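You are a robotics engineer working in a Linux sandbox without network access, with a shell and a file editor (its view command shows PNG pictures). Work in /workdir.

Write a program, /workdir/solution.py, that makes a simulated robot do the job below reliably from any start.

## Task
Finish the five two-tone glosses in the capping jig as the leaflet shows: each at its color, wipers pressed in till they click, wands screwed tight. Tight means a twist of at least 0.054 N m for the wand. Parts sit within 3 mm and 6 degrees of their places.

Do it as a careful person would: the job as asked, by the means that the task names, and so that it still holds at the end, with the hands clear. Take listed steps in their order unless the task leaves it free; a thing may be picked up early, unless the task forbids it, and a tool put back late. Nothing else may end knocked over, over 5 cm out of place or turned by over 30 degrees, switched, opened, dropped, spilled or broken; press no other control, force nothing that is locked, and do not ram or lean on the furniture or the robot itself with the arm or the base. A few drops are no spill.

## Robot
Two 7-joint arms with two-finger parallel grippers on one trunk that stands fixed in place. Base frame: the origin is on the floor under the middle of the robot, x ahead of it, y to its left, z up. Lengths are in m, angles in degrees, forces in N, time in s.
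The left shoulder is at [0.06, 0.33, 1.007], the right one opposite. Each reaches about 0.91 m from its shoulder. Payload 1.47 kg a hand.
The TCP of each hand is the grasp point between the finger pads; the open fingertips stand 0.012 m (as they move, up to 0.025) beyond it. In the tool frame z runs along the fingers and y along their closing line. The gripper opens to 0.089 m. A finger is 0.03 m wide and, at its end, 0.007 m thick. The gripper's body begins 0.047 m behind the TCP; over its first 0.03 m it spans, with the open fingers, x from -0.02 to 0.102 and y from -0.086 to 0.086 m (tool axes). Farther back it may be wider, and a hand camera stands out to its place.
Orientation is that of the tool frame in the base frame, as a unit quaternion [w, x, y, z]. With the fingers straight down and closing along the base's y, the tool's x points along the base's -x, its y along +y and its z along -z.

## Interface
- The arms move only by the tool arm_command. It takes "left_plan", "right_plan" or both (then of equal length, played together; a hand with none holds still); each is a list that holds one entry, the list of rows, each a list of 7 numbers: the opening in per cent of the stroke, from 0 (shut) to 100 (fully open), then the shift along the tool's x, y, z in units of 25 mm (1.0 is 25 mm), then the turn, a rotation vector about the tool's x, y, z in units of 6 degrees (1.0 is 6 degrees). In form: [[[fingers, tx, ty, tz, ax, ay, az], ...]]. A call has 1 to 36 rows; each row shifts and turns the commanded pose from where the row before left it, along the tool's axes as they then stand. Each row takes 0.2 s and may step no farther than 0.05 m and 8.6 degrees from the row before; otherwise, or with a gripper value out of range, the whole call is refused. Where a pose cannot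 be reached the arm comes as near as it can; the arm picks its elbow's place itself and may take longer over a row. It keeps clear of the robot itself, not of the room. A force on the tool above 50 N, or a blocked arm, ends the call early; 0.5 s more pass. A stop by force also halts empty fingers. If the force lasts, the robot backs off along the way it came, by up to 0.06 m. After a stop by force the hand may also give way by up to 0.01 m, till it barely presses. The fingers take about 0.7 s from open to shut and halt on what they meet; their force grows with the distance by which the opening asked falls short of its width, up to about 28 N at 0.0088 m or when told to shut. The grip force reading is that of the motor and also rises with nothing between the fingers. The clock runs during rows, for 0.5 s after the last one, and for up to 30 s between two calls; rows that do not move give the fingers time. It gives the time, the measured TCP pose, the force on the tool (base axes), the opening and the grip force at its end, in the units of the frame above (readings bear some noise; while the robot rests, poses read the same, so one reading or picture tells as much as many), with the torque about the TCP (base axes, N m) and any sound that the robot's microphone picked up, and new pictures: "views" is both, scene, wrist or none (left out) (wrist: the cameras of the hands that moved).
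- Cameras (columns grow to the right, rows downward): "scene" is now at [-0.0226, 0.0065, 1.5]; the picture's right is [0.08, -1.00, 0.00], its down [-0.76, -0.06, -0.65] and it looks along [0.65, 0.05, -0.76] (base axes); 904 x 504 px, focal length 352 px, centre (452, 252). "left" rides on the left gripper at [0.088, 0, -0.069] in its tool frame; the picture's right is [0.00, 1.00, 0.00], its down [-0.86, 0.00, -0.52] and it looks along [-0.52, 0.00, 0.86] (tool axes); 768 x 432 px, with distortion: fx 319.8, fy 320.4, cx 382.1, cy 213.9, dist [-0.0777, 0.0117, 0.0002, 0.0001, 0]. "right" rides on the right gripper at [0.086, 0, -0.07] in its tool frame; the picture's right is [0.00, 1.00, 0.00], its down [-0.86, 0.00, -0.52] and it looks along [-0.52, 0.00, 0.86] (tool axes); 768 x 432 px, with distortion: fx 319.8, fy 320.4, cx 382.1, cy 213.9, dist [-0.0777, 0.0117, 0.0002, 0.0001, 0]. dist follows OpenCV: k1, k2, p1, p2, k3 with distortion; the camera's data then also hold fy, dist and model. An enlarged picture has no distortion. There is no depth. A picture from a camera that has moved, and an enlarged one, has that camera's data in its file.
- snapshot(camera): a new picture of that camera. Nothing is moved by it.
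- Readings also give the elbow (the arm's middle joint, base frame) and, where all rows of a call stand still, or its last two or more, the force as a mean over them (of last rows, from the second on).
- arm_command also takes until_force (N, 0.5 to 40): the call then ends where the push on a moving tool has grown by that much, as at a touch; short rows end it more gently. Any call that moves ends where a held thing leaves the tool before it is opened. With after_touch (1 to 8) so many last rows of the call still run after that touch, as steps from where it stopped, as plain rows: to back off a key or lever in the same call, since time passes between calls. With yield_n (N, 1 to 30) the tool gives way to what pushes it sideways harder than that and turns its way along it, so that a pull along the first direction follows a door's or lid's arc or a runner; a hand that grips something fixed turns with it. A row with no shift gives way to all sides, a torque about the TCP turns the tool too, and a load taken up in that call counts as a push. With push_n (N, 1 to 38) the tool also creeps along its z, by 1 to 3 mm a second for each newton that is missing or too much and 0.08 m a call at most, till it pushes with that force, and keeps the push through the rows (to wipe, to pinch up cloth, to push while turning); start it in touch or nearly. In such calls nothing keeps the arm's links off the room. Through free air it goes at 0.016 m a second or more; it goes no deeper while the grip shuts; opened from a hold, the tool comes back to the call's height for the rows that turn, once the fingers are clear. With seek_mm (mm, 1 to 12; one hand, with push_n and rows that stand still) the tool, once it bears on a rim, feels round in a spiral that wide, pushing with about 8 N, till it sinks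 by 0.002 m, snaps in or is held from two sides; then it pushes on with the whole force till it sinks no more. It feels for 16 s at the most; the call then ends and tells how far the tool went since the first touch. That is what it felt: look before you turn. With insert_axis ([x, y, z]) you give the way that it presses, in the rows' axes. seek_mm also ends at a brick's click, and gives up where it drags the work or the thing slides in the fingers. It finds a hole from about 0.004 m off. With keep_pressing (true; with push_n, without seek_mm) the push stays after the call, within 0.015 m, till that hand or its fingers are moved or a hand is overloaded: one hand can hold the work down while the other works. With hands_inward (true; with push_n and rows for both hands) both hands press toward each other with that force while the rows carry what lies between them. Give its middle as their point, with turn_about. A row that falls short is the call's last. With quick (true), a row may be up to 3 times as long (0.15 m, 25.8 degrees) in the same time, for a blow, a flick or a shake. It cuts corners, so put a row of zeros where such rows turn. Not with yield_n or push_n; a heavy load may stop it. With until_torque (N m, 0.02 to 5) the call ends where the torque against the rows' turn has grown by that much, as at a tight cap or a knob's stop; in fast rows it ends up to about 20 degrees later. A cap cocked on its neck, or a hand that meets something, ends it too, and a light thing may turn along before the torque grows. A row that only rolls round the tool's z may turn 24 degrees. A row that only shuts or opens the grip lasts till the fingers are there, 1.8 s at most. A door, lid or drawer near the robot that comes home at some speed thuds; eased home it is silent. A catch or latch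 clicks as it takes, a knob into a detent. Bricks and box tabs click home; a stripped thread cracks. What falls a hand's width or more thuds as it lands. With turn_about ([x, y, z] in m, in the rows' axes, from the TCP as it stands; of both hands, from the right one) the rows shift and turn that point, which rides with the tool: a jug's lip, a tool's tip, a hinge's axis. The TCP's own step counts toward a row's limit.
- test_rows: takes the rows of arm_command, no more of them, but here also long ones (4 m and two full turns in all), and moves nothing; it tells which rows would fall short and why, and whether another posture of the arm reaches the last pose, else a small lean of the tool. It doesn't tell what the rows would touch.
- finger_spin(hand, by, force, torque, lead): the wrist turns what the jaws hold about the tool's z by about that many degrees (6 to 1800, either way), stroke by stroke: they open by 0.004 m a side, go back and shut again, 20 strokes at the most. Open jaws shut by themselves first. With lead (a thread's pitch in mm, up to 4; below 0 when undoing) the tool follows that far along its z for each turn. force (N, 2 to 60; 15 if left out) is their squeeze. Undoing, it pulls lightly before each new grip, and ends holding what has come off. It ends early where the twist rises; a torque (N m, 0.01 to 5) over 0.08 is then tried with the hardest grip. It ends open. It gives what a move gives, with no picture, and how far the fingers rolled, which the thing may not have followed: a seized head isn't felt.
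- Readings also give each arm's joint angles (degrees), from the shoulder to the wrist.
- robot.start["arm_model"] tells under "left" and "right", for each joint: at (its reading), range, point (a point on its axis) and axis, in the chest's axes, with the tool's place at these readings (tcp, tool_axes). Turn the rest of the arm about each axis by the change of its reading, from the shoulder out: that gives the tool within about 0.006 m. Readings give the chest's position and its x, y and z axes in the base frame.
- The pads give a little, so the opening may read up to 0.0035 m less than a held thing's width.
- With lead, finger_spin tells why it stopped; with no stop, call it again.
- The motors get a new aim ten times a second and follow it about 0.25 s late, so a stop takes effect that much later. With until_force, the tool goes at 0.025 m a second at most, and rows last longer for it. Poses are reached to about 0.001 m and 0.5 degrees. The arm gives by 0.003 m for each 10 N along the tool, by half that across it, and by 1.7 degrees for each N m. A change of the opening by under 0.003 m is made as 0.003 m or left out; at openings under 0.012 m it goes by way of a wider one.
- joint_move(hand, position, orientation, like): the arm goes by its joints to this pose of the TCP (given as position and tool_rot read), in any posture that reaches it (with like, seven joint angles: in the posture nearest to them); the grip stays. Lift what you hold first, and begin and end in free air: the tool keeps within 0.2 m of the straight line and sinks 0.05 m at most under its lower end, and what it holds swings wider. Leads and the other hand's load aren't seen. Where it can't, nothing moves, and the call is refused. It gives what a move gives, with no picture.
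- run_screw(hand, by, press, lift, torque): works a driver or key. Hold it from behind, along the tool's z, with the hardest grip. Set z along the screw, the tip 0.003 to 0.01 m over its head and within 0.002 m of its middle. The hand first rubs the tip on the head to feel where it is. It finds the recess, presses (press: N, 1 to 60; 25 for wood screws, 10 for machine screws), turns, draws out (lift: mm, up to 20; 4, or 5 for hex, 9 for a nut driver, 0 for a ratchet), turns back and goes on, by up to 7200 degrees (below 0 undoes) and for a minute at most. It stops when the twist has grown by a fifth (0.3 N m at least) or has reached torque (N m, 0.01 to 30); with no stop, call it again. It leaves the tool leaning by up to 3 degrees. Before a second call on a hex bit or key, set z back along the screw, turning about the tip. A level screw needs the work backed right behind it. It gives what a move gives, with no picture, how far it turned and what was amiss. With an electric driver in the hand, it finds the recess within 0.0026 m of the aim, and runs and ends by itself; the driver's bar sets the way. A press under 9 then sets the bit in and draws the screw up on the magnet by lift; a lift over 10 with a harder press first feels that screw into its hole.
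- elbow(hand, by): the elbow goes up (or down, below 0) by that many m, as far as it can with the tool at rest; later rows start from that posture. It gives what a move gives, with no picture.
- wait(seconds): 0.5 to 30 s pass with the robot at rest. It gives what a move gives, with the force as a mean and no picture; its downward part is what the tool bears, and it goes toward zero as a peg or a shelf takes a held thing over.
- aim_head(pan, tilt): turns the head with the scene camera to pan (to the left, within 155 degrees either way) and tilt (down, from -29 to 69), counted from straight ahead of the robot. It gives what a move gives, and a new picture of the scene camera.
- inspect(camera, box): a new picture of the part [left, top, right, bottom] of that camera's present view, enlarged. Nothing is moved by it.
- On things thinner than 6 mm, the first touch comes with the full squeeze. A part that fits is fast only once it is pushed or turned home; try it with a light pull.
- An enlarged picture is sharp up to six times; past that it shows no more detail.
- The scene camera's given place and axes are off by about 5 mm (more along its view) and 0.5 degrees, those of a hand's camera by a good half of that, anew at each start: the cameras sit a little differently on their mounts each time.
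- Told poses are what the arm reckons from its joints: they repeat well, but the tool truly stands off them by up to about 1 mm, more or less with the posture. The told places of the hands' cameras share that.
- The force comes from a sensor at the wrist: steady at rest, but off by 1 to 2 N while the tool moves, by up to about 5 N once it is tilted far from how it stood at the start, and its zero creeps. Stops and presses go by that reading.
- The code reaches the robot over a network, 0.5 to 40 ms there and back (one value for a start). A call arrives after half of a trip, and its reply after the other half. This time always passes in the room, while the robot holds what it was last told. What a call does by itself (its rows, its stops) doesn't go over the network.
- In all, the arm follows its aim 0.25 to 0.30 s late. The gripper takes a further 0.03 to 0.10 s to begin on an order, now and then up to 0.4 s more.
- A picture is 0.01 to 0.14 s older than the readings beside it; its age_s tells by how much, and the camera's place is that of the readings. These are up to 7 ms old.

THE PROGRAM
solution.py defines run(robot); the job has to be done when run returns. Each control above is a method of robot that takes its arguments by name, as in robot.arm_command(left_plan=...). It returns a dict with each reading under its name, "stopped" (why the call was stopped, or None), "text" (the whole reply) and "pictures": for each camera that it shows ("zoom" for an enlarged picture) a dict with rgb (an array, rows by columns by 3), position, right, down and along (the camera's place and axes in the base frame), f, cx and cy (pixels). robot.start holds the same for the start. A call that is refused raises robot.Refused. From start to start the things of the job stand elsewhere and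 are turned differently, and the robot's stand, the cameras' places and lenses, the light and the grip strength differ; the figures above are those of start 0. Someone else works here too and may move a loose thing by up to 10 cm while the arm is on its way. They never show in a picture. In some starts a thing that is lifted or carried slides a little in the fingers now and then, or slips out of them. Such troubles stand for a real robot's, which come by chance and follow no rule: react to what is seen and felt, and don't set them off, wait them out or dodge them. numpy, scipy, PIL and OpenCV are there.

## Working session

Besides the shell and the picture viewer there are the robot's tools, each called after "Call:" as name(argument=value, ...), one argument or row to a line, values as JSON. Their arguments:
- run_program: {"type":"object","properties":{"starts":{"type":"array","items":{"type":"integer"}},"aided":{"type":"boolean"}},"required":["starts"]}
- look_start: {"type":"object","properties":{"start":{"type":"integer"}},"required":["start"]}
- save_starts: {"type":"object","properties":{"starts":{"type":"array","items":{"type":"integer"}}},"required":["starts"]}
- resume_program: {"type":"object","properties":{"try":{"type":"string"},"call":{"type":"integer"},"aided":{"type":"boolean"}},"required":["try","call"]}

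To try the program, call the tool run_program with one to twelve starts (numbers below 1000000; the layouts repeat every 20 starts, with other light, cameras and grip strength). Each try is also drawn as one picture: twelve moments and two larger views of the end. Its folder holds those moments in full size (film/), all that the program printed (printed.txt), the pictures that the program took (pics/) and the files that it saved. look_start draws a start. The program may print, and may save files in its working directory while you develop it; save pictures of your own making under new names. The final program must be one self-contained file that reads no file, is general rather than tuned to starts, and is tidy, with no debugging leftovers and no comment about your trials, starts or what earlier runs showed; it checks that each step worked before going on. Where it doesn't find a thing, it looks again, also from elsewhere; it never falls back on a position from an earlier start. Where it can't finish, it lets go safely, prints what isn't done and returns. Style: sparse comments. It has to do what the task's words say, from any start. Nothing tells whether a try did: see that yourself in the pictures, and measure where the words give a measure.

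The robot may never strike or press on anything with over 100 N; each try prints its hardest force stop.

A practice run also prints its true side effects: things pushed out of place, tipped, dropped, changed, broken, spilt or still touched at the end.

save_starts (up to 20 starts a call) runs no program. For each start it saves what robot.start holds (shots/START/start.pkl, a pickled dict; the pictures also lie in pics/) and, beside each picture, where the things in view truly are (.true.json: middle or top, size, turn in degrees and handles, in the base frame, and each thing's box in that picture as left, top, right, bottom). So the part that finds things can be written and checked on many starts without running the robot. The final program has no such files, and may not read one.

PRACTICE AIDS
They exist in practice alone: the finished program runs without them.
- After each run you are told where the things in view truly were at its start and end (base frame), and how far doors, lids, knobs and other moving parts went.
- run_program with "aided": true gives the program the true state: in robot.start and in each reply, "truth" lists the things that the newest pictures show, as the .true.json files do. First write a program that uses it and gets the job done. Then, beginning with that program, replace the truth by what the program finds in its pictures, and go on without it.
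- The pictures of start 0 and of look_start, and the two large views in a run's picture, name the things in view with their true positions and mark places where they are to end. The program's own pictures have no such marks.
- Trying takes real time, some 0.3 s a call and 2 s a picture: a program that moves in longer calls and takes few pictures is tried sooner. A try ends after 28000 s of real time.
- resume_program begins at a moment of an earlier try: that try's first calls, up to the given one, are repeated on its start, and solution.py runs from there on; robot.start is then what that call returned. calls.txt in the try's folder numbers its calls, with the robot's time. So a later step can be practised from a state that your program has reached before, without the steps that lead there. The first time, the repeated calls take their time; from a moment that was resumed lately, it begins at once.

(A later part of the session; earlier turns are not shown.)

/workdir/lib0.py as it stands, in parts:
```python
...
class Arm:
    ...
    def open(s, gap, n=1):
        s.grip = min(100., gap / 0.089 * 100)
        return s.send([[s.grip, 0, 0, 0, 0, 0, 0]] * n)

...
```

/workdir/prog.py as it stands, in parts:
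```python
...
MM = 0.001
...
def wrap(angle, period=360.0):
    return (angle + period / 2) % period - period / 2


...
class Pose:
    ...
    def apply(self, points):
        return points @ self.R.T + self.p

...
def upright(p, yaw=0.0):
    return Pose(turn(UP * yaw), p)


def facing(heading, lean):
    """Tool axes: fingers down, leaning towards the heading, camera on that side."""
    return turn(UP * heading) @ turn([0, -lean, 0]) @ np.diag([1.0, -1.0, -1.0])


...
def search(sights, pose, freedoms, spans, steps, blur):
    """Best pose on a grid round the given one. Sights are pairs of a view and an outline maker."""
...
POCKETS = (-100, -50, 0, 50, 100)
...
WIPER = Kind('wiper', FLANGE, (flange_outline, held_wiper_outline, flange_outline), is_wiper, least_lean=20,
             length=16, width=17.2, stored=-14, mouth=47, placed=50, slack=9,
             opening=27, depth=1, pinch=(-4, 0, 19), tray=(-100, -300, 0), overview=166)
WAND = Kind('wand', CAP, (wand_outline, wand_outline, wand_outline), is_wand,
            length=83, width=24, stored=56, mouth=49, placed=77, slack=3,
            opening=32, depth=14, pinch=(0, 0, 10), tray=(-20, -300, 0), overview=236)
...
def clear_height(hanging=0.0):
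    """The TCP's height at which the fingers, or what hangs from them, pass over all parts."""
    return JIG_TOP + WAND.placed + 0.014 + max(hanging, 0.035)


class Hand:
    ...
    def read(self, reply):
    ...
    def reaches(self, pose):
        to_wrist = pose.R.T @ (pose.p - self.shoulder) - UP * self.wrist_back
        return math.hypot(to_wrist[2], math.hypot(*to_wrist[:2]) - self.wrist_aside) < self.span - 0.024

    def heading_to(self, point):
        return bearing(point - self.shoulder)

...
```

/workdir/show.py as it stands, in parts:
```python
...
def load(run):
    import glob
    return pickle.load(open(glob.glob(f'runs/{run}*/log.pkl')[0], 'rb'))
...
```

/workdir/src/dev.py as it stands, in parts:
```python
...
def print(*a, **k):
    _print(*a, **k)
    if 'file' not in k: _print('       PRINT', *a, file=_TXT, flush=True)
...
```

```bash
cd /workdir && cat lg.sh build.sh src/dev.py; ls runs/017_start52; cat runs/017_start52/printed.txt | head -40; wc -l runs/017_start52/log.txt
```

```text
#!/bin/bash
# lg.sh run from to
awk -v a=$2 -v b=$3 '{ if ($1 ~ /^[0-9]+$/) n=$1; if (n>=a && n<=b) print }' runs/$1*/log.txt | sed 's/stopped in row \([0-9]*\).*as/STOP\1/; s/gf=[-0-9.]* //; s/tilt=0.0 //; s/{.camera.*//; s/until_//; s/moved=\[[^]]*\] //; s/_outline//' | tr -s ' ' | cut -c1-190
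#!/bin/bash
cd /workdir
cat src/p1_core.py src/p2_things.py src/p3_hand.py src/p4_job.py > prog.py
if [ "$1" = final ]; then cp prog.py solution.py; else cat prog.py src/dev.py $2 > solution.py; fi
python3 -m py_compile solution.py && wc -l prog.py


# ======== development harness ========
import pickle as _pk, sys as _sys, traceback as _tb, time as _time
_LOG, _TXT = [], open('log.txt', 'w')
_SEEN = []
_STATE = dict(truth=None, n=0, pic=0, clock=0)
np.set_printoptions(precision=1, suppress=True, linewidth=200)
def _say(*a):
    print(*a, file=_TXT, flush=True)
def _stack(skip=2):
    f, out = _sys._getframe(skip), []
    while f and len(out) < 4:
        if f.f_code.co_name not in ('send', 'call', 'run', '_run', 'wrapped', '<listcomp>', '<genexpr>', '_look', 'look', 'work', 'next_step'): out.append(f.f_code.co_name)
        if f.f_code.co_name in ('run', '_run'): break
        f = f.f_back
    return '/'.join(out[::-1])
class _Proxy:
    def __init__(s, r): s._r = r; s.start = r.start; s.Refused = r.Refused
    def __getattr__(s, name):
        def call(**kw):
            where = _stack()
            rep = getattr(s._r, name)(**kw)
            _STATE['n'] += 1
            if rep.get('truth') is not None and rep.get('pictures'):
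                _STATE['truth'] = rep['truth']
                for t in rep['truth']:
                    c = np.array(t['centre'])
                    if not any(n == t['name'] and np.abs(c - o).max() < 0.0025 for n, o in _SEEN):
                        _SEEN.append((t['name'], c))
                        if _STATE['n'] > 0: _say(f"       NEW {t['name']} {t['centre']} yaw={t['yaw']} tilt={t['tilt']}")
            lim = {k: v for k, v in kw.items() if not k.endswith('_plan')}
            h = 'left' if 'left_plan' in kw or kw.get('hand') == 'left' else 'right'
            if 'clock' in rep and not rep.get('pictures'):
                w, x, y, z = rep[h + '_tool_rot']; R = Rotation.from_quat([x, y, z, w]).as_matrix()
                _say(f"{_STATE['n']:4d} t={rep['clock']:.0f} {h[0]} {where} n={len(kw.get(h + '_plan', [[]])[0])} {lim or ''} p={np.array(rep[h + '_position']) * 1000} h={bearing(R[:, 0]):.1f} l={angle_between(R[:, 2], -UP):.1f} gap={rep[h + '_finger_gap'] * 1000:.1f} gf={rep[h + '_gripper_force']} F={rep[h + '_force']} Tz={rep[h + '_wrist_torque'][2]}", (rep['stopped'] or '')[:75], ('HEARD ' + str(rep['heard'])) if 'heard' in rep else '', [l for l in rep['text'].split('\n') if not l.startswith(('clock', 'left_', 'right_', 'chest', 'head', 'heard', 'stopped')) and 'joints allow' not in l] or '')
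            else:
                _say(f"{_STATE['n']:4d} {name} {where} {lim}")
            return rep
        return call
_look0 = Hand.look
def _look(self, *a, **k):
    v = _look0(self, *a, **k)
    v.tag = _STATE['n']; v.truth = _STATE['truth']
    _LOG.append(dict(n=v.tag, where=_stack(), hand=self.name, png=cv2.imencode('.png', v.rgb)[1], focal=v.focal, centre=v.centre, radial=v.radial, camera=(v.camera.R, v.camera.p), mount=(self.mount.R, self.mount.p), told=(self.told_mount.R, self.told_mount.p), gap=self.gap, truth=v.truth, fits=[]))
    v.entry = _LOG[-1]
    return v
Hand.look = _look
_refine0 = refine
def refine(sights, pose, *a, **k):
    out, share = _refine0(sights, pose, *a, **k)
    view, shape = sights[0]
    name = getattr(shape, '__name__', '')
    for v, sh in sights:
        v.entry['fits'].append(dict(shape=name, R=out.R, p=out.p, share=share, uv=v.project(out.apply(sh(out, v.camera.p)[:, :3]))))
    err = ''
    if view.truth and name != '<lambda>':
        key = {'neck': 'barrel', 'flange': 'wiper', 'held': 'wiper'}.get(name.split('_')[0], name.split('_')[0])
        c = [(np.array([*t['centre'][:2], t['foot_top_z'][1]]), t) for t in view.truth if t['name'].endswith(key)]
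        if c:
            p, t = min(c, key=lambda c: np.linalg.norm(c[0] - out.p))
            err = f"err={(out.p - p) * 1000} dyaw={wrap(out.yaw - t['yaw'], 90):.1f} truetilt={t['tilt']}"
    if ('find_parts' not in _stack() or share > 0.5) and not _STATE.get('quiet'):
        _say(f"       fit {_stack()} {name} p={out.p * 1000} yaw={out.yaw:.1f} tilt={angle_between(out.R[:, 2], UP):.1f} share={share:.2f} moved={(out.p - pose.p) * 1000} {err}")
    return out, share
_fh = fit_held
def fit_held(view, kind, tool, held):
    _STATE['quiet'] = True
    out = _fh(view, kind, tool, held)
    _STATE['quiet'] = False
    view.entry['fits'].clear()
    w = tool @ out
    p, share = refine([(view, kind.held_outline)], w, shifts(X), (0.001,), (2,))
    _say(f"       HELD {kind.name} was={held.p * 1000} change={(out.p - held.p) * 1000} turn={rotvec(out.R @ held.R.T)} share={share:.2f}")
    return out
_bh = barrel_hue
def barrel_hue(view, pose):
    out = _bh(view, pose)
    if 'is_barrel' not in _stack(): _say(f"       HUE {_stack()} {out[0]:.0f} {out[1]:.2f}")
    return out
if hasattr(Job, 'read_jig'):
    _rj = Job.read_jig
    def _read_jig(self, *a):
        out = _rj(self, *a); _say('       HUE labels', np.array(out)); return out
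    Job.read_jig = _read_jig
_print = print
def print(*a, **k):
    _print(*a, **k)
    if 'file' not in k: _print('       PRINT', *a, file=_TXT, flush=True)
_run = run
def run(robot):
    t0 = _time.time()
    _SEEN.extend((t['name'], np.array(t['centre'])) for t in robot.start.get('truth') or [])
    try:
        _run(_Proxy(robot))
    except Exception:
        print(_tb.format_exc())
    finally:
        _pk.dump(_LOG, open('log.pkl', 'wb'))
        print('real', round(_time.time() - t0), 'cpu', round(_time.process_time()))
calls.txt
film
film.png
log.pkl
log.txt
pics
printed.txt
solution.py
Setback: a wiper would not go in
Setback: a wiper would not go in
Setback: a wiper would not go in
Setback: a place is out of reach of the right arm
Setback: a place is out of reach of the right arm
Setback: a place is out of reach of the right arm
Setback: a place is out of reach of the right arm
Setback: a place is out of reach of the right arm
Setback: a place is out of reach of the right arm
Setback: a place is out of reach of the right arm
Not done at pocket 1 from the right: wand put in
Not done at pocket 2 from the right: wand put in
Not done at pocket 3 from the right: wand put in
Not done at pocket 4 from the right: wand put in
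Not done at pocket 5 from the right: wand put in
Not done at pocket 1 from the right: wand screwed tight
Not done at pocket 2 from the right: wand screwed tight
Not done at pocket 3 from the right: wand screwed tight
Not done at pocket 4 from the right: wand screwed tight
Not done at pocket 5 from the right: wand screwed tight
real 1519 cpu 54
735 runs/017_start52/log.txt
```

```bash
cd /workdir && grep -n "bring_in\|PRINT" runs/017_start52/log.txt | head -20; ./lg.sh 017_start52 100 175
```

```text
151: 111 t=187 r bring_in_right_hand/calibrate/calibrate n=6  p=[635.  100.5 849.2] h=-0.1 l=31.2 gap=88.7 gf=0.0 F=[-0.4, 0.1, -0.3] Tz=-0.04   
152: 112 inspect bring_in_right_hand/calibrate/calibrate {'camera': 'right', 'box': [86, 244, 394, 417]}
153: 113 inspect bring_in_right_hand/calibrate/calibrate {'camera': 'right', 'box': [369, 243, 677, 416]}
154: 114 t=189 r bring_in_right_hand/calibrate/calibrate n=6  p=[635.  100.5 849.2] h=-0.1 l=31.2 gap=49.9 gf=0.1 F=[-0.6, 0.0, -0.3] Tz=-0.03   
155: 115 inspect bring_in_right_hand/calibrate/calibrate {'camera': 'right', 'box': [224, 218, 539, 395]}
156: 116 t=191 r bring_in_right_hand/calibrate/calibrate n=6  p=[635.  100.5 849.2] h=-0.1 l=31.2 gap=20.1 gf=0.1 F=[-0.5, -0.1, -0.5] Tz=-0.01   
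157: 117 inspect bring_in_right_hand/calibrate/calibrate {'camera': 'right', 'box': [239, 222, 523, 382]}
158:       fit bring_in_right_hand/calibrate/calibrate <lambda> p=[-2.   0.   0.3] yaw=0.2 tilt=0.2 share=0.99 moved=[ 0.7  0.  -0.4] 
159: 118 inspect bring_in_right_hand {'camera': 'right', 'box': [106, 0, 657, 310]}
160:       fit bring_in_right_hand/fit_jig jig_outline p=[725.4  99.8 794.3] yaw=-0.2 tilt=0.0 share=0.70 moved=[-0.3 -0.1  0.2] 
270:       PRINT Setback: a wiper would not go in
387:       PRINT Setback: a wiper would not go in
506:       PRINT Setback: a wiper would not go in
662:       PRINT Setback: a place is out of reach of the right arm
672:       PRINT Setback: a place is out of reach of the right arm
682:       PRINT Setback: a place is out of reach of the right arm
692:       PRINT Setback: a place is out of reach of the right arm
702:       PRINT Setback: a place is out of reach of the right arm
712:       PRINT Setback: a place is out of reach of the right arm
722:       PRINT Setback: a place is out of reach of the right arm
 100 t=162 l fetch_barrel/grip/move n=4 p=[626. 436. 835.2] h=8.7 l=7.9 gap=23.9 F=[0.2, -0.1, -0.6] Tz=0.01 
 101 t=167 l insert/travel/move n=20 p=[725.1 100.2 876.8] h=0.1 l=8.2 gap=23.9 F=[0.0, -0.3, -0.5] Tz=0.01 
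 102 t=168 l insert/move n=5 {'force': 4} p=[724.9 99.9 864.8] h=0.1 l=8.2 gap=23.9 F=[0.1, -0.3, -0.4] Tz=0.02 
 103 inspect insert/aim 
 fit insert/aim/fit_held barrel p=[725.3 99.7 876.1] yaw=-0.0 tilt=0.7 share=0.80 
 HELD barrel was=[ 2.8 0. -11.7] change=[-0.8 0.1 0.6] turn=[0. 0.5 0. ] share=0.80
 fit insert/aim/fit_jig jig p=[725.6 100. 793.7] yaw=-0.0 share=0.64 
 104 t=170 l insert/move n=3 p=[725. 100. 865.2] h=0.1 l=7.8 gap=23.9 F=[0.2, -0.2, -0.5] Tz=0.01 
 105 t=171 l insert/home_in/move n=2 p=[724.3 100.8 861.1] h=0.1 l=7.5 gap=23.9 F=[0.1, -0.2, -0.5] Tz=0.01 
 106 t=172 l insert/home_in/move n=2 p=[724.5 99.7 856.5] h=0.1 l=7.5 gap=23.9 F=[0.1, -0.3, -0.5] Tz=0.01 
 107 t=175 l insert/move n=11 {'force': 4} p=[724.9 99.8 829.1] h=0.1 l=7.5 gap=23.9 F=[0.1, -0.3, 0.5] Tz=0.01 STOP11 
 108 t=176 l insert/open_to n=1 p=[724.8 99.8 829. ] h=0.1 l=7.5 gap=31.3 F=[0.1, -0.3, -0.1] Tz=0.01 
 109 t=180 l use/park/travel/move n=20 p=[ 359.4 359.8 1080.1] h=-0.2 l=0.0 gap=31.3 F=[0.1, -0.3, 0.0] Tz=0.0 
 110 t=185 r calibrate/stand_at/travel/move n=21 p=[635. 100.6 849. ] h=0.1 l=31.2 gap=88.7 F=[-0.7, 0.0, -0.4] Tz=-0.02 
 111 t=187 r bring_in_right_hand/calibrate/calibrate n=6 p=[635. 100.5 849.2] h=-0.1 l=31.2 gap=88.7 F=[-0.4, 0.1, -0.3] Tz=-0.04 
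 112 inspect bring_in_right_hand/calibrate/calibrate 
 113 inspect bring_in_right_hand/calibrate/calibrate 
 114 t=189 r bring_in_right_hand/calibrate/calibrate n=6 p=[635. 100.5 849.2] h=-0.1 l=31.2 gap=49.9 F=[-0.6, 0.0, -0.3] Tz=-0.03 
 115 inspect bring_in_right_hand/calibrate/calibrate 
 116 t=191 r bring_in_right_hand/calibrate/calibrate n=6 p=[635. 100.5 849.2] h=-0.1 l=31.2 gap=20.1 F=[-0.5, -0.1, -0.5] Tz=-0.01 
 117 inspect bring_in_right_hand/calibrate/calibrate 
 fit bring_in_right_hand/calibrate/calibrate <lambda> p=[-2. 0. 0.3] yaw=0.2 tilt=0.2 share=0.99 
 118 inspect bring_in_right_hand 
 fit bring_in_right_hand/fit_jig jig p=[725.4 99.8 794.3] yaw=-0.2 share=0.70 
 119 t=195 r next_part/survey/travel/move n=14 p=[ 664.5 -198.6 959.8] h=0.1 l=12.2 gap=20.1 F=[-0.1, 0.2, 0.1] Tz=-0.01 
 120 t=197 r fetch/next_part/survey/open_to n=1 p=[ 664.4 -198.5 960.3] h=0.1 l=12.1 gap=88.7 F=[-0.1, 0.3, -0.1] Tz=-0.03 
 121 inspect fetch/next_part/survey 
 fit next_part/survey/find_parts/locate flange p=[ 607.8 -258.2 780.3] yaw=0.0 share=0.93 
 fit next_part/survey/find_parts/locate flange p=[ 604.1 -304. 780.3] yaw=0.0 share=0.96 
 fit next_part/survey/find_parts/locate flange p=[ 615.3 -166.7 780.3] yaw=0.0 share=0.81 
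 fit next_part/survey/find_parts/locate flange p=[ 619.1 -120.9 780.3] yaw=0.0 share=0.85 
 fit next_part/survey/find_parts/locate flange p=[ 611.6 -212.5 780.3] yaw=0.0 share=0.81 
 fit next_part/survey/find_parts/locate flange p=[ 632.2 -168.3 780.3] yaw=0.0 share=0.58 
 122 t=198 r fetch/sight/open_to n=1 p=[ 664.4 -198.5 960.4] h=0.1 l=12.1 gap=26.7 F=[-0.1, 0.4, 0.0] Tz=-0.03 
 123 t=201 r fetch/sight/travel/move n=11 p=[ 609.2 -123.8 828.4] h=20.3 l=44.8 gap=26.7 F=[-0.5, 0.3, -0.7] Tz=-0.06 
 124 inspect fetch/sight 
 fit fetch/sight/locate flange p=[ 619.1 -121.1 780.3] yaw=0.0 share=0.96 
 125 t=202 r fetch/grip/reach_round/move n=2 p=[ 609.8 -124.2 826.7] h=20.3 l=44.8 gap=26.7 F=[-0.5, 0.4, -0.7] Tz=-0.09 
 126 t=203 r grip/reach_round/home_in/move n=3 p=[ 608.6 -124.7 816.2] h=20.9 l=44.8 gap=26.7 F=[-0.7, 0.4, -0.6] Tz=-0.09 
 127 t=205 r fetch/grip/reach_round/move n=6 {'force': 4} p=[ 609.6 -124.1 795.8] h=20.8 l=45.2 gap=26.7 F=[-0.5, 0.2, -0.7] Tz=-0.06 
 128 t=206 r fetch/grip/close_on/open_to n=1 p=[ 609.3 -123.5 795.9] h=20.2 l=45.2 gap=16.7 F=[-0.9, 1.6, -0.4] Tz=-0.06 
 129 t=208 r fetch/grip/move n=4 p=[ 609.5 -124.3 807.6] h=20.1 l=45.2 gap=16.7 F=[-0.6, 0.5, -1.1] Tz=-0.1 
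 130 t=212 r insert/travel/move n=17 p=[703.1 183.3 897.3] h=38.4 l=45.4 gap=16.4 F=[-0.5, 0.4, -0.3] Tz=-0.08 
 131 t=213 r insert/move n=5 {'force': 4} p=[702.9 183.1 885.3] h=38.4 l=45.5 gap=16.4 F=[-0.6, 0.5, -0.5] Tz=-0.08 
 132 inspect insert/aim 
 fit insert/aim/fit_held held_wiper p=[709.5 188.6 871.8] yaw=39.0 tilt=5.8 share=0.79 
 HELD wiper was=[-4. 0. 18.1] change=[ 0.4 -0.1 -2.5] turn=[-3.2 3.1 -3.4] share=0.79
 fit insert/aim/locate neck p=[725.7 200.7 841.3] yaw=-0.2 share=0.56 
 133 t=215 r insert/move n=3 p=[719.3 195.2 883.5] h=34.0 l=42.6 gap=16.4 F=[-0.6, 0.7, -0.4] Tz=-0.11 
 134 t=216 r insert/home_in/move n=2 p=[720.6 194.7 878.1] h=33.5 l=42.2 gap=16.4 F=[-0.6, 0.3, 0.0] Tz=-0.07 
 135 t=217 r insert/home_in/move n=2 p=[720.5 194.7 874.4] h=33.6 l=42.2 gap=16.4 F=[-0.5, 0.3, -0.1] Tz=-0.06 
 136 t=219 r insert/move n=6 {'force': 4} p=[720.9 195.4 870.6] h=34.0 l=42.5 gap=16.4 F=[-0.7, 0.3, 0.7] Tz=-0.07 STOP6 
 137 t=220 r insert/move n=3 p=[720.2 194.6 882.5] h=33.6 l=42.0 gap=16.4 F=[-0.4, 0.4, -0.2] Tz=-0.08 
 138 t=222 r insert/move n=6 {'force': 4} p=[706.9 182.9 883.3] h=33.7 l=42.1 gap=16.4 F=[-0.5, 0.3, -0.3] Tz=-0.06 
 139 inspect insert/aim 
 fit insert/aim/fit_held held_wiper p=[712.1 188.8 869.4] yaw=38.6 tilt=0.3 share=0.78 
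 HELD wiper was=[-3.5 -0.1 15.6] change=[ 0. -0. -0.] turn=[0. 0. 0.] share=0.78
 fit insert/aim/locate neck p=[725. 200.5 841.3] yaw=-0.2 share=0.48 
 140 t=224 r insert/move n=3 p=[719.6 194.5 882.9] h=33.7 l=42.2 gap=16.4 F=[-0.3, 0.6, -0.4] Tz=-0.08 
 141 t=224 r insert/home_in/move n=2 p=[719.9 194.5 878.3] h=33.5 l=42.0 gap=16.4 F=[-0.6, 0.4, -0.4] Tz=-0.08 
 142 t=225 r insert/home_in/move n=2 p=[718.9 194.4 874.3] h=34.1 l=42.6 gap=16.4 F=[-0.6, 0.5, -0.5] Tz=-0.09 
 143 t=227 r insert/move n=6 {'force': 4} p=[719.3 194.4 870.2] h=33.9 l=42.9 gap=16.4 F=[-0.7, 0.3, 0.9] Tz=-0.08 STOP5 
 144 t=228 r insert/move n=3 p=[719.5 194.5 883. ] h=33.8 l=41.5 gap=16.4 F=[-0.4, 0.4, -0.1] Tz=-0.06 
 145 t=230 r insert/move n=5 {'force': 4} p=[706.1 182.7 883.4] h=33.8 l=41.6 gap=16.4 F=[-0.5, 0.5, -0.3] Tz=-0.08 
 146 inspect insert/aim 
 fit insert/aim/fit_held held_wiper p=[711.3 188.5 869.4] yaw=38.6 tilt=0.7 share=0.77 
 HELD wiper was=[-3.5 -0.1 15.6] change=[-0. 0. 0.] turn=[-0. 0. -0.] share=0.77
 fit insert/aim/locate neck p=[725.2 200.4 841.3] yaw=-0.2 share=0.76 
 147 t=232 r insert/move n=3 p=[720.4 194.9 882.8] h=33.8 l=41.6 gap=16.4 F=[-0.6, 0.4, 0.0] Tz=-0.09 
 148 t=233 r insert/home_in/move n=2 p=[720.6 194.1 878.6] h=33.7 l=42.1 gap=16.4 F=[-0.3, 0.5, -0.3] Tz=-0.08 
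 149 t=234 r insert/home_in/move n=2 p=[720.6 194.3 873.5] h=33.7 l=42.1 gap=16.4 F=[-0.3, 0.3, -0.3] Tz=-0.05 
 150 t=235 r insert/move n=5 {'force': 4} p=[720.9 194.4 869.6] h=33.7 l=42.3 gap=16.4 F=[-0.6, -0.1, 0.5] Tz=-0.05 STOP5 
 151 t=236 r insert/move n=3 p=[720.2 195.3 883. ] h=33.7 l=42.3 gap=16.4 F=[-0.3, 0.3, -0.3] Tz=-0.06 
 152 t=238 r insert/move n=6 {'force': 4} p=[706.5 182.5 883. ] h=33.7 l=42.3 gap=16.4 F=[-0.4, 0.5, -0.1] Tz=-0.08 
 153 inspect insert/aim 
 fit insert/aim/fit_held held_wiper p=[711.8 188.4 869.1] yaw=38.5 tilt=0.1 share=0.74 
 HELD wiper was=[-3.6 -0.1 15.6] change=[ 0. -0. -0.] turn=[ 0. 0.1 -0. ] share=0.74
 fit insert/aim/locate neck p=[725.3 200.3 841.3] yaw=-0.2 share=0.49 
 154 t=240 r insert/move n=3 p=[719.3 195.1 883.4] h=33.7 l=42.3 gap=16.4 F=[-0.5, 0.2, -0.1] Tz=-0.07 
 155 t=241 r insert/home_in/move n=2 p=[719.3 194.8 877.8] h=33.7 l=42.3 gap=16.4 F=[-0.4, 0.4, 0.0] Tz=-0.07 
 156 t=242 r insert/home_in/move n=2 p=[719.5 195. 873.9] h=33.7 l=42.3 gap=16.4 F=[-0.6, 0.4, -0.1] Tz=-0.08 
 157 t=243 r insert/move n=5 {'force': 4} p=[720.1 195.3 870.4] h=34.2 l=42.5 gap=16.4 F=[-1.0, 0.2, 0.7] Tz=-0.09 STOP5 
 158 t=244 r insert/move n=3 p=[719.7 194.8 882.2] h=33.8 l=41.9 gap=16.4 F=[-0.5, 0.7, -0.3] Tz=-0.11 
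 159 t=246 r insert/move n=6 {'force': 4} p=[706.8 183. 882.7] h=33.8 l=41.9 gap=16.4 F=[-0.6, 0.3, 0.0] Tz=-0.08 
 160 inspect insert/aim 
 fit insert/aim/fit_held held_wiper p=[712.1 188.8 868.8] yaw=38.5 tilt=0.3 share=0.78 
 HELD wiper was=[-3.5 -0.1 15.6] change=[ 0.1 0. -0. ] turn=[ 0. -0.1 0. ] share=0.78
 fit insert/aim/locate neck p=[725.4 200.4 841.3] yaw=-0.2 share=0.66 
 161 t=248 r insert/move n=3 p=[720.4 193.7 882.3] h=33.8 l=41.9 gap=16.4 F=[-0.5, 0.5, -0.5] Tz=-0.08 
 162 t=249 r insert/home_in/move n=2 p=[720.3 193.3 878.8] h=33.7 l=42.5 gap=16.4 F=[-0.7, 0.7, -0.5] Tz=-0.12 
 163 t=250 r insert/home_in/move n=2 p=[719.9 193.5 873.8] h=33.8 l=42.5 gap=16.4 F=[-0.5, 0.3, -0.2] Tz=-0.07 
 164 t=251 r insert/move n=5 {'force': 4} p=[720.5 194.1 869.4] h=33.9 l=42.3 gap=16.4 F=[-0.8, 0.0, 0.5] Tz=-0.08 STOP5 
 165 t=252 r insert/move n=3 p=[720.3 194. 883.3] h=33.7 l=42.4 gap=16.4 F=[-0.4, 0.6, -0.3] Tz=-0.08 
 166 t=254 r insert/move n=5 {'force': 4} p=[705.9 182.9 883. ] h=33.7 l=42.4 gap=16.4 F=[-0.5, 0.3, -0.1] Tz=-0.07 
 167 inspect insert/aim 
 fit insert/aim/fit_held held_wiper p=[711.3 188.8 869.2] yaw=38.4 tilt=0.2 share=0.78 
 HELD wiper was=[-3.5 -0.1 15.6] change=[-0. -0. 0.] turn=[-0. 0. -0.] share=0.78
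 fit insert/aim/locate neck p=[725.4 200.6 841.3] yaw=-0.2 share=0.50 
 168 t=256 r insert/move n=3 p=[720.9 195.9 882.9] h=33.7 l=42.4 gap=16.4 F=[-0.6, 0.5, -0.6] Tz=-0.09 
 169 t=257 r insert/home_in/move n=2 p=[720.3 195.4 878. ] h=33.7 l=42.4 gap=16.4 F=[-0.4, 0.7, -0.3] Tz=-0.09 
 170 t=258 r insert/home_in/move n=2 p=[720.7 194.7 873.7] h=33.8 l=41.9 gap=16.4 F=[-0.6, 0.6, -0.1] Tz=-0.1 
 171 t=259 r insert/move n=5 {'force': 4} p=[721.2 195. 870.4] h=33.8 l=42.1 gap=16.4 F=[-1.0, 0.0, 0.4] Tz=-0.1 STOP5 
 172 t=260 r insert/move n=3 p=[721.1 195.2 882.8] h=33.8 l=42.1 gap=16.4 F=[-0.3, 0.7, -0.5] Tz=-0.09 
 173 t=262 r insert/move n=6 {'force': 4} p=[706.1 182.9 883.3] h=33.8 l=42.2 gap=16.4 F=[-0.4, 0.4, -0.1] Tz=-0.07 
 174 inspect insert/aim 
 fit insert/aim/fit_held held_wiper p=[711.5 188.7 869.4] yaw=38.3 tilt=0.2 share=0.77 
 HELD wiper was=[-3.5 -0.1 15.6] change=[-0. 0. 0.] turn=[0. 0. 0.] share=0.77
 fit insert/aim/locate neck p=[725.5 200.4 841.3] yaw=-0.2 share=0.44 
 175 t=264 r insert/move n=3 p=[719.6 194.8 882.9] h=33.9 l=42.4 gap=16.4 F=[-0.6, 0.4, -0.5] Tz=-0.07 
```

```bash
cd /workdir && cat t_reach.py; ls runs | tr '\n' ' '; ls shots/12 shots/12/pics; python3 - <<'E'
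import json,glob
d=json.load(open(glob.glob('/workdir/shots/12/pics/*scene*.true.json')[0]))
print(json.dumps(d)[:1500])
E
```

```text
from prog import *
import pickle
class R: pass
r=R(); r.start=pickle.load(open('shots/19/start.pkl','rb'))
h=Hand(r,'left'); print(h.span,h.wrist_back,h.wrist_aside,h.shoulder)
for p in ([.711,.378],[.699,.439],[.643,.484],[.564,.532],[.74,.4]):
  for lean in (0,-8,-12):
    print(p,lean,[z for z in (.826,.85,.88,.92,.96) if h.reaches(Pose(facing(-88,lean),[*p,z]))])
002_start7 003_start7 004_start7 005_start7 006_start7 007_start7 008_start7 009_start10 009_start13 009_start17 009_start3 009_start6 009_start7 010_start3 011_start13 012_start6 013_start6 014_start13 014_start3 014_start6 014_start7 015_start20 015_start21 015_start22 015_start24 015_start25 015_start28 015_start29 015_start33 016_start30 016_start31 016_start32 016_start34 016_start35 016_start36 016_start37 016_start38 016_start39 016_start44 016_start48 016_start53 017_start40 017_start41 017_start42 017_start43 017_start45 017_start46 017_start47 017_start49 017_start52 017_start54 017_start59 017_start73 shots/12:
pics
start.pkl

shots/12/pics:
000_left.json
000_left.png
000_left.true.json
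000_right.json
000_right.png
000_right.true.json
000_scene.json
000_scene.png
000_scene.true.json
{"time_s": 0.0, "things": [{"name": "glitter gloss barrel", "centre": [0.658, 0.394, 0.799], "size": [0.024, 0.024, 0.071], "yaw": -89.0, "tilt": 0, "foot_top_z": [0.764, 0.835], "box": [465, 247, 485, 291]}, {"name": "glitter gloss barrel", "centre": [0.672, 0.303, 0.799], "size": [0.024, 0.024, 0.071], "yaw": -85.0, "tilt": 0, "foot_top_z": [0.764, 0.835], "box": [435, 233, 453, 275]}, {"name": "glitter gloss barrel", "centre": [0.643, 0.484, 0.799], "size": [0.024, 0.024, 0.071], "yaw": -81.0, "tilt": 0, "foot_top_z": [0.764, 0.835], "box": [499, 263, 522, 311]}, {"name": "glitter gloss barrel", "centre": [0.641, 0.344, 0.799], "size": [0.024, 0.024, 0.071], "yaw": -77.0, "tilt": 0, "foot_top_z": [0.764, 0.835], "box": [461, 237, 480, 278]}, {"name": "glitter gloss barrel", "centre": [0.627, 0.435, 0.799], "size": [0.024, 0.024, 0.071], "yaw": -73.0, "tilt": 0, "foot_top_z": [0.764, 0.835], "box": [493, 252, 514, 296]}, {"name": "wiper", "centre": [0.619, -0.121, 0.772], "size": [0.017, 0.016, 0.016], "yaw": -95.0, "tilt": 0, "foot_top_z": [0.764, 0.78], "box": [385, 202, 392, 210]}, {"name": "wand", "centre": [0.698, -0.128, 0.809], "size": [0.024, 0.024, 0.083], "yaw": -95.0, "tilt": 0, "foot_top_z": [0.767, 0.85], "box": [349, 176, 360, 194]}, {"name": "wiper", "centre": [0.615, -0.167, 0.772], "size": [0.017, 0.016, 0.016], "yaw": -95.0, "tilt": 0, "foot_top_z": [0.764, 0.78], "box": [380, 198, 387, 205]}, {"name": "wand", "centre": [0.695, -0.173, 0.809], "size": [0.0
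```

```bash
cd /workdir && grep -n "grip/close_on\|HELD wiper" runs/016_start32/log.txt | cut -c1-200 | tail -14; grep -n "grip/close_on\|HELD wiper" runs/017_start52/log.txt | cut -c1-200 | awk 'NR>5' | grep -A1 close_on
```

```text
89:  58 t=100 l fetch_barrel/grip/close_on/open_to n=1  p=[659.1 393.2 823.3] h=1.3 l=2.9 gap=23.9 gf=27.5 F=[0.1, 0.0, 0.1] Tz=0.0   
111:  73 t=125 l fetch_barrel/grip/close_on/open_to n=1  p=[625.4 433.3 823.2] h=16.8 l=19.1 gap=23.9 gf=27.9 F=[0.2, 0.1, 0.5] Tz=0.02   
132:  88 t=152 l move_aside/grip/close_on/open_to n=1  p=[643.5 481.4 823.5] h=-80.3 l=7.9 gap=23.9 gf=28.2 F=[0.1, 0.2, -0.4] Tz=0.01   
145:  99 t=171 l fetch_barrel/grip/close_on/open_to n=1  p=[626.6 435.4 823.8] h=9.8 l=8.0 gap=23.9 gf=28.2 F=[0.5, 0.3, 0.3] Tz=0.01   
189: 128 t=221 r fetch/grip/close_on/open_to n=1  p=[ 609.  -124.8  796. ] h=20.5 l=45.0 gap=16.7 gf=27.7 F=[0.0, 0.0, 0.3] Tz=0.0   
196:       HELD wiper was=[-3.1  0.  18.6] change=[-0.2 -0.   0.2] turn=[-0.3 -0.1 -0.3] share=0.79
217: 150 t=259 r fetch/grip/close_on/open_to n=1  p=[ 608.9 -168.   797.4] h=16.4 l=34.0 gap=16.4 gf=28.2 F=[-0.1, -0.3, 0.3] Tz=0.02   
224:       HELD wiper was=[-3.8  0.  17.6] change=[-0.3 -0.   0.1] turn=[-2.9  0.1 -2. ] share=0.80
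245: 172 t=297 r fetch/grip/close_on/open_to n=1  p=[ 607.2 -213.8  798. ] h=11.8 l=26.0 gap=16.4 gf=28.1 F=[0.1, -0.3, 0.4] Tz=0.02   
252:       HELD wiper was=[-3.1  0.  17.7] change=[-0.7  0.   0.7] turn=[-0.  0. -0.] share=0.87
273: 194 t=334 r fetch/grip/close_on/open_to n=1  p=[ 606.  -259.5  798.4] h=7.2 l=19.9 gap=16.7 gf=28.0 F=[-0.2, 0.2, 0.5] Tz=-0.01   
280:       HELD wiper was=[-3.7  0.  17.5] change=[-0.6  0.   0. ] turn=[-0.1  0.2 -0.1] share=0.96
301: 216 t=372 r fetch/grip/close_on/open_to n=1  p=[ 601.8 -304.9  799.8] h=2.9 l=19.8 gap=16.7 gf=28.2 F=[0.0, 0.1, 0.3] Tz=0.0   
308:       HELD wiper was=[-3.8  0.  18.9] change=[-0.6  0.   0.3] turn=[-0.6  0.2 -0.2] share=0.95
136:  99 t=161 l fetch_barrel/grip/close_on/open_to n=1  p=[626.6 436.  823.1] h=8.8 l=7.9 gap=23.9 gf=27.6 F=[-0.1, 0.0, -0.1] Tz=0.01   
177: 128 t=206 r fetch/grip/close_on/open_to n=1  p=[ 609.3 -123.5  795.9] h=20.2 l=45.2 gap=16.7 gf=28.2 F=[-0.9, 1.6, -0.4] Tz=-0.06   
183:       HELD wiper was=[-4.   0.  18.1] change=[ 0.4 -0.1 -2.5] turn=[-3.2  3.1 -3.4] share=0.79
--
294: 209 t=313 r fetch/grip/close_on/open_to n=1  p=[ 605.  -169.8  795.2] h=16.4 l=45.4 gap=16.4 gf=27.4 F=[-0.8, 0.7, -0.6] Tz=-0.07   
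300:       HELD wiper was=[-2.8  0.  18.3] change=[ 0.6 -0.1 -2.8] turn=[-2.9  1.8 -3.1] share=0.74
--
413: 290 t=429 r fetch/grip/close_on/open_to n=1  p=[ 601.7 -214.8  795.5] h=12.0 l=45.1 gap=16.4 gf=27.7 F=[-0.8, -0.1, -0.6] Tz=-0.04   
419:       HELD wiper was=[-3.4  0.  18.1] change=[ 0.4  0.  -1.5] turn=[0.6 0.2 0.6] share=0.80
--
531: 371 t=542 r fetch/grip/close_on/open_to n=1  p=[ 597.6 -260.4  795.6] h=7.2 l=44.8 gap=16.7 gf=28.0 F=[-1.1, 0.1, -1.1] Tz=-0.06   
537:       HELD wiper was=[-3.3  0.  18.2] change=[ 0.4 -0.  -0.1] turn=[ 0.  -0.1  0. ] share=0.81
557: 393 t=580 r fetch/grip/close_on/open_to n=1  p=[ 612.3 -123.9  797.4] h=20.6 l=34.0 gap=16.4 gf=27.8 F=[-0.7, 0.4, -0.4] Tz=-0.07   
563:       HELD wiper was=[-3.7  0.  18.1] change=[-0.  -0.   0.2] turn=[-0.6 -0.2 -0.4] share=0.85
583: 415 t=615 r fetch/grip/close_on/open_to n=1  p=[ 611.  -168.4  797.9] h=16.1 l=25.9 gap=16.4 gf=28.1 F=[-0.8, 0.1, -0.3] Tz=-0.04   
589:       HELD wiper was=[-3.1  0.  18. ] change=[-0.1  0.  -0.2] turn=[0.5 0.  0.2] share=0.92
609: 437 t=650 r fetch/grip/close_on/open_to n=1  p=[ 609.4 -212.7  798.6] h=12.0 l=19.8 gap=16.4 gf=27.7 F=[-1.3, 0.5, 0.0] Tz=-0.03   
615:       HELD wiper was=[-3.6  0.  18.1] change=[-0.5 -0.   0.1] turn=[-4.4  0.  -1.6] share=0.96
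635: 459 t=685 r fetch/grip/close_on/open_to n=1  p=[ 601.7 -304.8  798.3] h=2.6 l=20.4 gap=16.7 gf=28.0 F=[-0.7, -0.1, -0.4] Tz=-0.03   
641:       HELD wiper was=[-3.6  0.  17.8] change=[-0.   0.  -0.2] turn=[0.5 0.2 0.2] share=0.92
```

```bash
cd /workdir && cat > t_lean.py <<'E'
from prog import *
import pickle, json, glob
class R: pass
def lean(h, pts, z):
    for l in range(0,70):
        if all(h.reaches(Pose(facing(h.heading_to(np.array([*p,z])),l),[*p,z])) for p in pts): return l
    return 99
for n in range(20):
    r=R(); r.start=pickle.load(open(f'shots/{n}/start.pkl','rb'))
    L,Rr=Hand(r,'left'),Hand(r,'right')
    th=[]
    for f in glob.glob(f'shots/{n}/pics/*.true.json'):
        for t in json.load(open(f))['things']:
            if not any(t['name']==o['name'] and np.allclose(t['centre'],o['centre']) for o in th): th.append(t)
    jig=[t for t in th if 'jig' in t['name']][0]
    J=upright([*jig['centre'][:2],0.794], wrap(jig['yaw'],90))
    pk=[J.apply(np.array([0,y*MM,0]))[:2] for y in POCKETS][::-1]
    print(n,'jig',jig['centre'][:2],jig['yaw'])
    for kind in (WIPER,WAND):
        ps=sorted([t['centre'][:2] for t in th if t['name']==kind.name],key=lambda c:-c[1])
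        z=clear_height(kind.length)
        print('   ',kind.name,len(ps),ps[0],' R/L:',[f'{lean(Rr,[p,q],z)}/{lean(L,[p,q],z)}' for p,q in zip(ps,pk)])
print(L.span,L.wrist_back,L.wrist_aside)
E
python3 t_lean.py
```

```text
Traceback (most recent call last):
  File "/workdir/t_lean.py", line 15, in <module>
    jig=[t for t in th if 'jig' in t['name']][0]
        ~~~~~~~~~~~~~~~~~~~~~~~~~~~~~~~~~~~~~^^^
IndexError: list index out of range
```

```bash
cd /workdir && python3 - <<'E'
import json,glob
for f in glob.glob('/workdir/shots/12/pics/*.true.json'):
    d=json.load(open(f)); print(f,[ (t['name'],t['centre']) for t in d['things'] if t['name'] not in ('wiper','wand','glitter gloss barrel')], [k for k in d])
E
cat t_lay.py | head -30
```

```text
/workdir/shots/12/pics/000_scene.true.json [] ['time_s', 'things']
/workdir/shots/12/pics/000_right.true.json [] ['time_s', 'things']
/workdir/shots/12/pics/000_left.true.json [] ['time_s', 'things']
import json,glob,numpy as np
for s in range(20):
    T={}
    for f in glob.glob(f'shots/{s}/pics/*.true.json'):
        for t in json.load(open(f))['things']:
            T[(t['name'],tuple(t['centre']))]=t
    names=sorted({k[0] for k in T})
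    b=sorted([t for t in T.values() if 'barrel' in t['name']],key=lambda t:t['centre'][1])
    o=[(t['name'],t['centre'][:2],t['yaw'],t['size'][:2]) for t in T.values() if 'tray' in t['name'] or 'leaf' in t['name'] or 'jig' in t['name']]
    print(s,[(t['centre'][0],t['centre'][1],round((t['yaw']+45)%90-45)) for t in b]); print('    ',o)
print(names)
```

```bash
cd /workdir && cat > t_lean.py <<'E'
from prog import *
import pickle, json, glob, re
class R: pass
def lean(h, pts, z):
    for l in range(0,70):
        if all(h.reaches(Pose(facing(h.heading_to(np.array([*p,z])),l),[*p,z])) for p in pts): return l
    return 99
jigs={}
for f in sorted(glob.glob('runs/01[5-9]_start*/log.txt')):
    n=int(re.search(r'start(\d+)',f).group(1))%20
    m=re.findall(r'jig_outline p=\[([^\]]*)\] yaw=(\S+)',open(f).read())
    if m: jigs[n]=upright(np.array(m[-1][0].split(),float)*MM,float(m[-1][1]))
for n in range(20):
    r=R(); r.start=pickle.load(open(f'shots/{n}/start.pkl','rb'))
    L,Rr=Hand(r,'left'),Hand(r,'right')
    th=[]
    for f in glob.glob(f'shots/{n}/pics/*.true.json'):
        for t in json.load(open(f))['things']:
            if not any(t['name']==o['name'] and np.allclose(t['centre'],o['centre']) for o in th): th.append(t)
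    J=jigs[n]
    pk=[J.apply(np.array([0,y*MM,0]))[:2] for y in POCKETS][::-1]
    print(n,'jig',J.p.round(3)[:2],round(J.yaw,1))
    for kind in (WIPER,WAND):
        ps=sorted([t['centre'][:2] for t in th if t['name']==kind.name],key=lambda c:-c[1])
        z=clear_height(kind.length)
        if ps: print('   ',kind.name,len(ps),ps[0],' R/L:',[f'{lean(Rr,[p,q],z)}/{lean(L,[p,q],z)}' for p,q in zip(ps,pk)])
print(L.span,L.wrist_back,L.wrist_aside)
E
python3 t_lean.py
```

```text
0 jig [0.625 0.05 ] 0.0
    wiper 5 [0.538, -0.166]  R/L: ['14/2', '7/10', '1/17', '0/26', '0/36']
    wand 5 [0.618, -0.171]  R/L: ['17/19', '10/25', '4/34', '0/44', '0/61']
1 jig [0.625 0.1  ] -0.1
    wiper 5 [0.504, -0.133]  R/L: ['22/0', '14/1', '7/9', '1/18', '0/28']
    wand 5 [0.583, -0.121]  R/L: ['25/6', '17/14', '10/22', '4/31', '0/43']
2 jig [ 0.576 -0.05 ] -0.1
    wiper 5 [0.479, -0.277]  R/L: ['0/13', '0/21', '0/31', '0/43', '0/99']
    wand 5 [0.558, -0.287]  R/L: ['0/29', '0/38', '0/50', '0/99', '0/99']
3 jig [0.675 0.002] 0.1
    wiper 5 [0.576, -0.199]  R/L: ['16/13', '10/22', '5/32', '0/44', '0/99']
    wand 5 [0.656, -0.193]  R/L: ['19/29', '13/38', '8/51', '3/99', '0/99']
4 jig [0.675 0.05 ] -0.1
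    wiper 5 [0.595, -0.139]  R/L: ['23/7', '16/14', '10/22', '4/30', '0/41']
    wand 5 [0.675, -0.141]  R/L: ['26/24', '19/31', '13/40', '7/52', '3/99']
5 jig [ 0.575 -0.05 ] 0.2
    wiper 5 [0.48, -0.273]  R/L: ['0/12', '0/21', '0/30', '0/42', '0/99']
    wand 5 [0.56, -0.282]  R/L: ['0/28', '0/37', '0/49', '0/99', '0/99']
6 jig [0.626 0.15 ] -0.2
    wiper 5 [0.531, -0.068]  R/L: ['31/0', '22/0', '14/0', '7/8', '1/16']
    wand 5 [0.611, -0.069]  R/L: ['34/4', '25/10', '17/16', '10/23', '4/31']
7 jig [ 0.525 -0.05 ] 0.0
    wiper 5 [0.396, -0.278]  R/L: ['0/4', '0/13', '0/24', '0/36', '0/56']
    wand 5 [0.475, -0.265]  R/L: ['0/13', '0/23', '0/33', '0/47', '0/99']
8 jig [0.574 0.05 ] 0.1
    wiper 5 [0.497, -0.144]  R/L: ['6/0', '0/0', '0/4', '0/10', '0/17']
    wand 5 [0.574, -0.167]  R/L: ['8/11', '2/16', '0/21', '0/28', '0/35']
9 jig [0.626 0.099] -0.3
    wiper 5 [0.52, -0.12]  R/L: ['22/0', '14/1', '7/9', '1/18', '0/28']
    wand 5 [0.598, -0.106]  R/L: ['25/6', '17/14', '10/22', '4/31', '0/43']
10 jig [0.626 0.1  ] -0.1
    wiper 5 [0.53, -0.108]  R/L: ['22/0', '14/0', '7/4', '1/10', '0/18']
    wand 5 [0.609, -0.123]  R/L: ['24/10', '17/15', '10/21', '4/28', '0/35']
11 jig [0.625 0.05 ] 0.0
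    wiper 5 [0.491, -0.17]  R/L: ['14/0', '7/5', '1/13', '0/23', '0/35']
    wand 5 [0.57, -0.158]  R/L: ['17/9', '10/17', '4/26', '0/36', '0/50']
12 jig [0.725 0.1  ] -0.2
    wiper 5 [0.619, -0.121]  R/L: ['45/9', '34/15', '26/22', '20/29', '14/39']
    wand 5 [0.698, -0.128]  R/L: ['47/27', '37/34', '29/41', '22/53', '17/99']
13 jig [0.725 0.049] 0.0
    wiper 5 [0.638, -0.169]  R/L: ['34/19', '26/27', '20/37', '14/51', '9/99']
    wand 5 [0.717, -0.165]  R/L: ['36/37', '29/48', '22/99', '17/99', '12/99']
14 jig [0.676 0.1  ] -0.1
    wiper 5 [0.574, -0.115]  R/L: ['32/0', '23/8', '16/16', '10/25', '4/36']
    wand 5 [0.653, -0.104]  R/L: ['34/15', '26/23', '19/31', '13/42', '7/58']
15 jig [ 0.576 -0.05 ] -0.1
    wiper 5 [0.493, -0.252]  R/L: ['0/10', '0/17', '0/24', '0/33', '0/44']
    wand 5 [0.57, -0.275]  R/L: ['0/29', '0/36', '0/45', '0/59', '0/99']
16 jig [ 0.675 -0.   ] -0.1
    wiper 5 [0.576, -0.198]  R/L: ['16/13', '10/21', '4/30', '0/41', '0/60']
    wand 5 [0.656, -0.2]  R/L: ['19/30', '13/39', '7/50', '3/99', '0/99']
17 jig [ 0.576 -0.05 ] -0.1
    wiper 5 [0.44, -0.258]  R/L: ['0/5', '0/14', '0/25', '0/37', '0/57']
    wand 5 [0.519, -0.243]  R/L: ['0/15', '0/24', '0/35', '0/50', '0/99']
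18 jig [ 0.576 -0.   ] 0.0
    wiper 5 [0.502, -0.188]  R/L: ['0/1', '0/8', '0/16', '0/25', '0/36']
    wand 5 [0.582, -0.191]  R/L: ['2/16', '0/23', '0/31', '0/42', '0/58']
19 jig [ 0.726 -0.   ] -0.1
    wiper 5 [0.601, -0.183]  R/L: ['26/15', '20/22', '14/31', '10/43', '6/99']
    wand 5 [0.681, -0.184]  R/L: ['29/32', '22/41', '17/54', '12/99', '9/99']
0.6488329895323189 0.2468 0.07594715267868835
```

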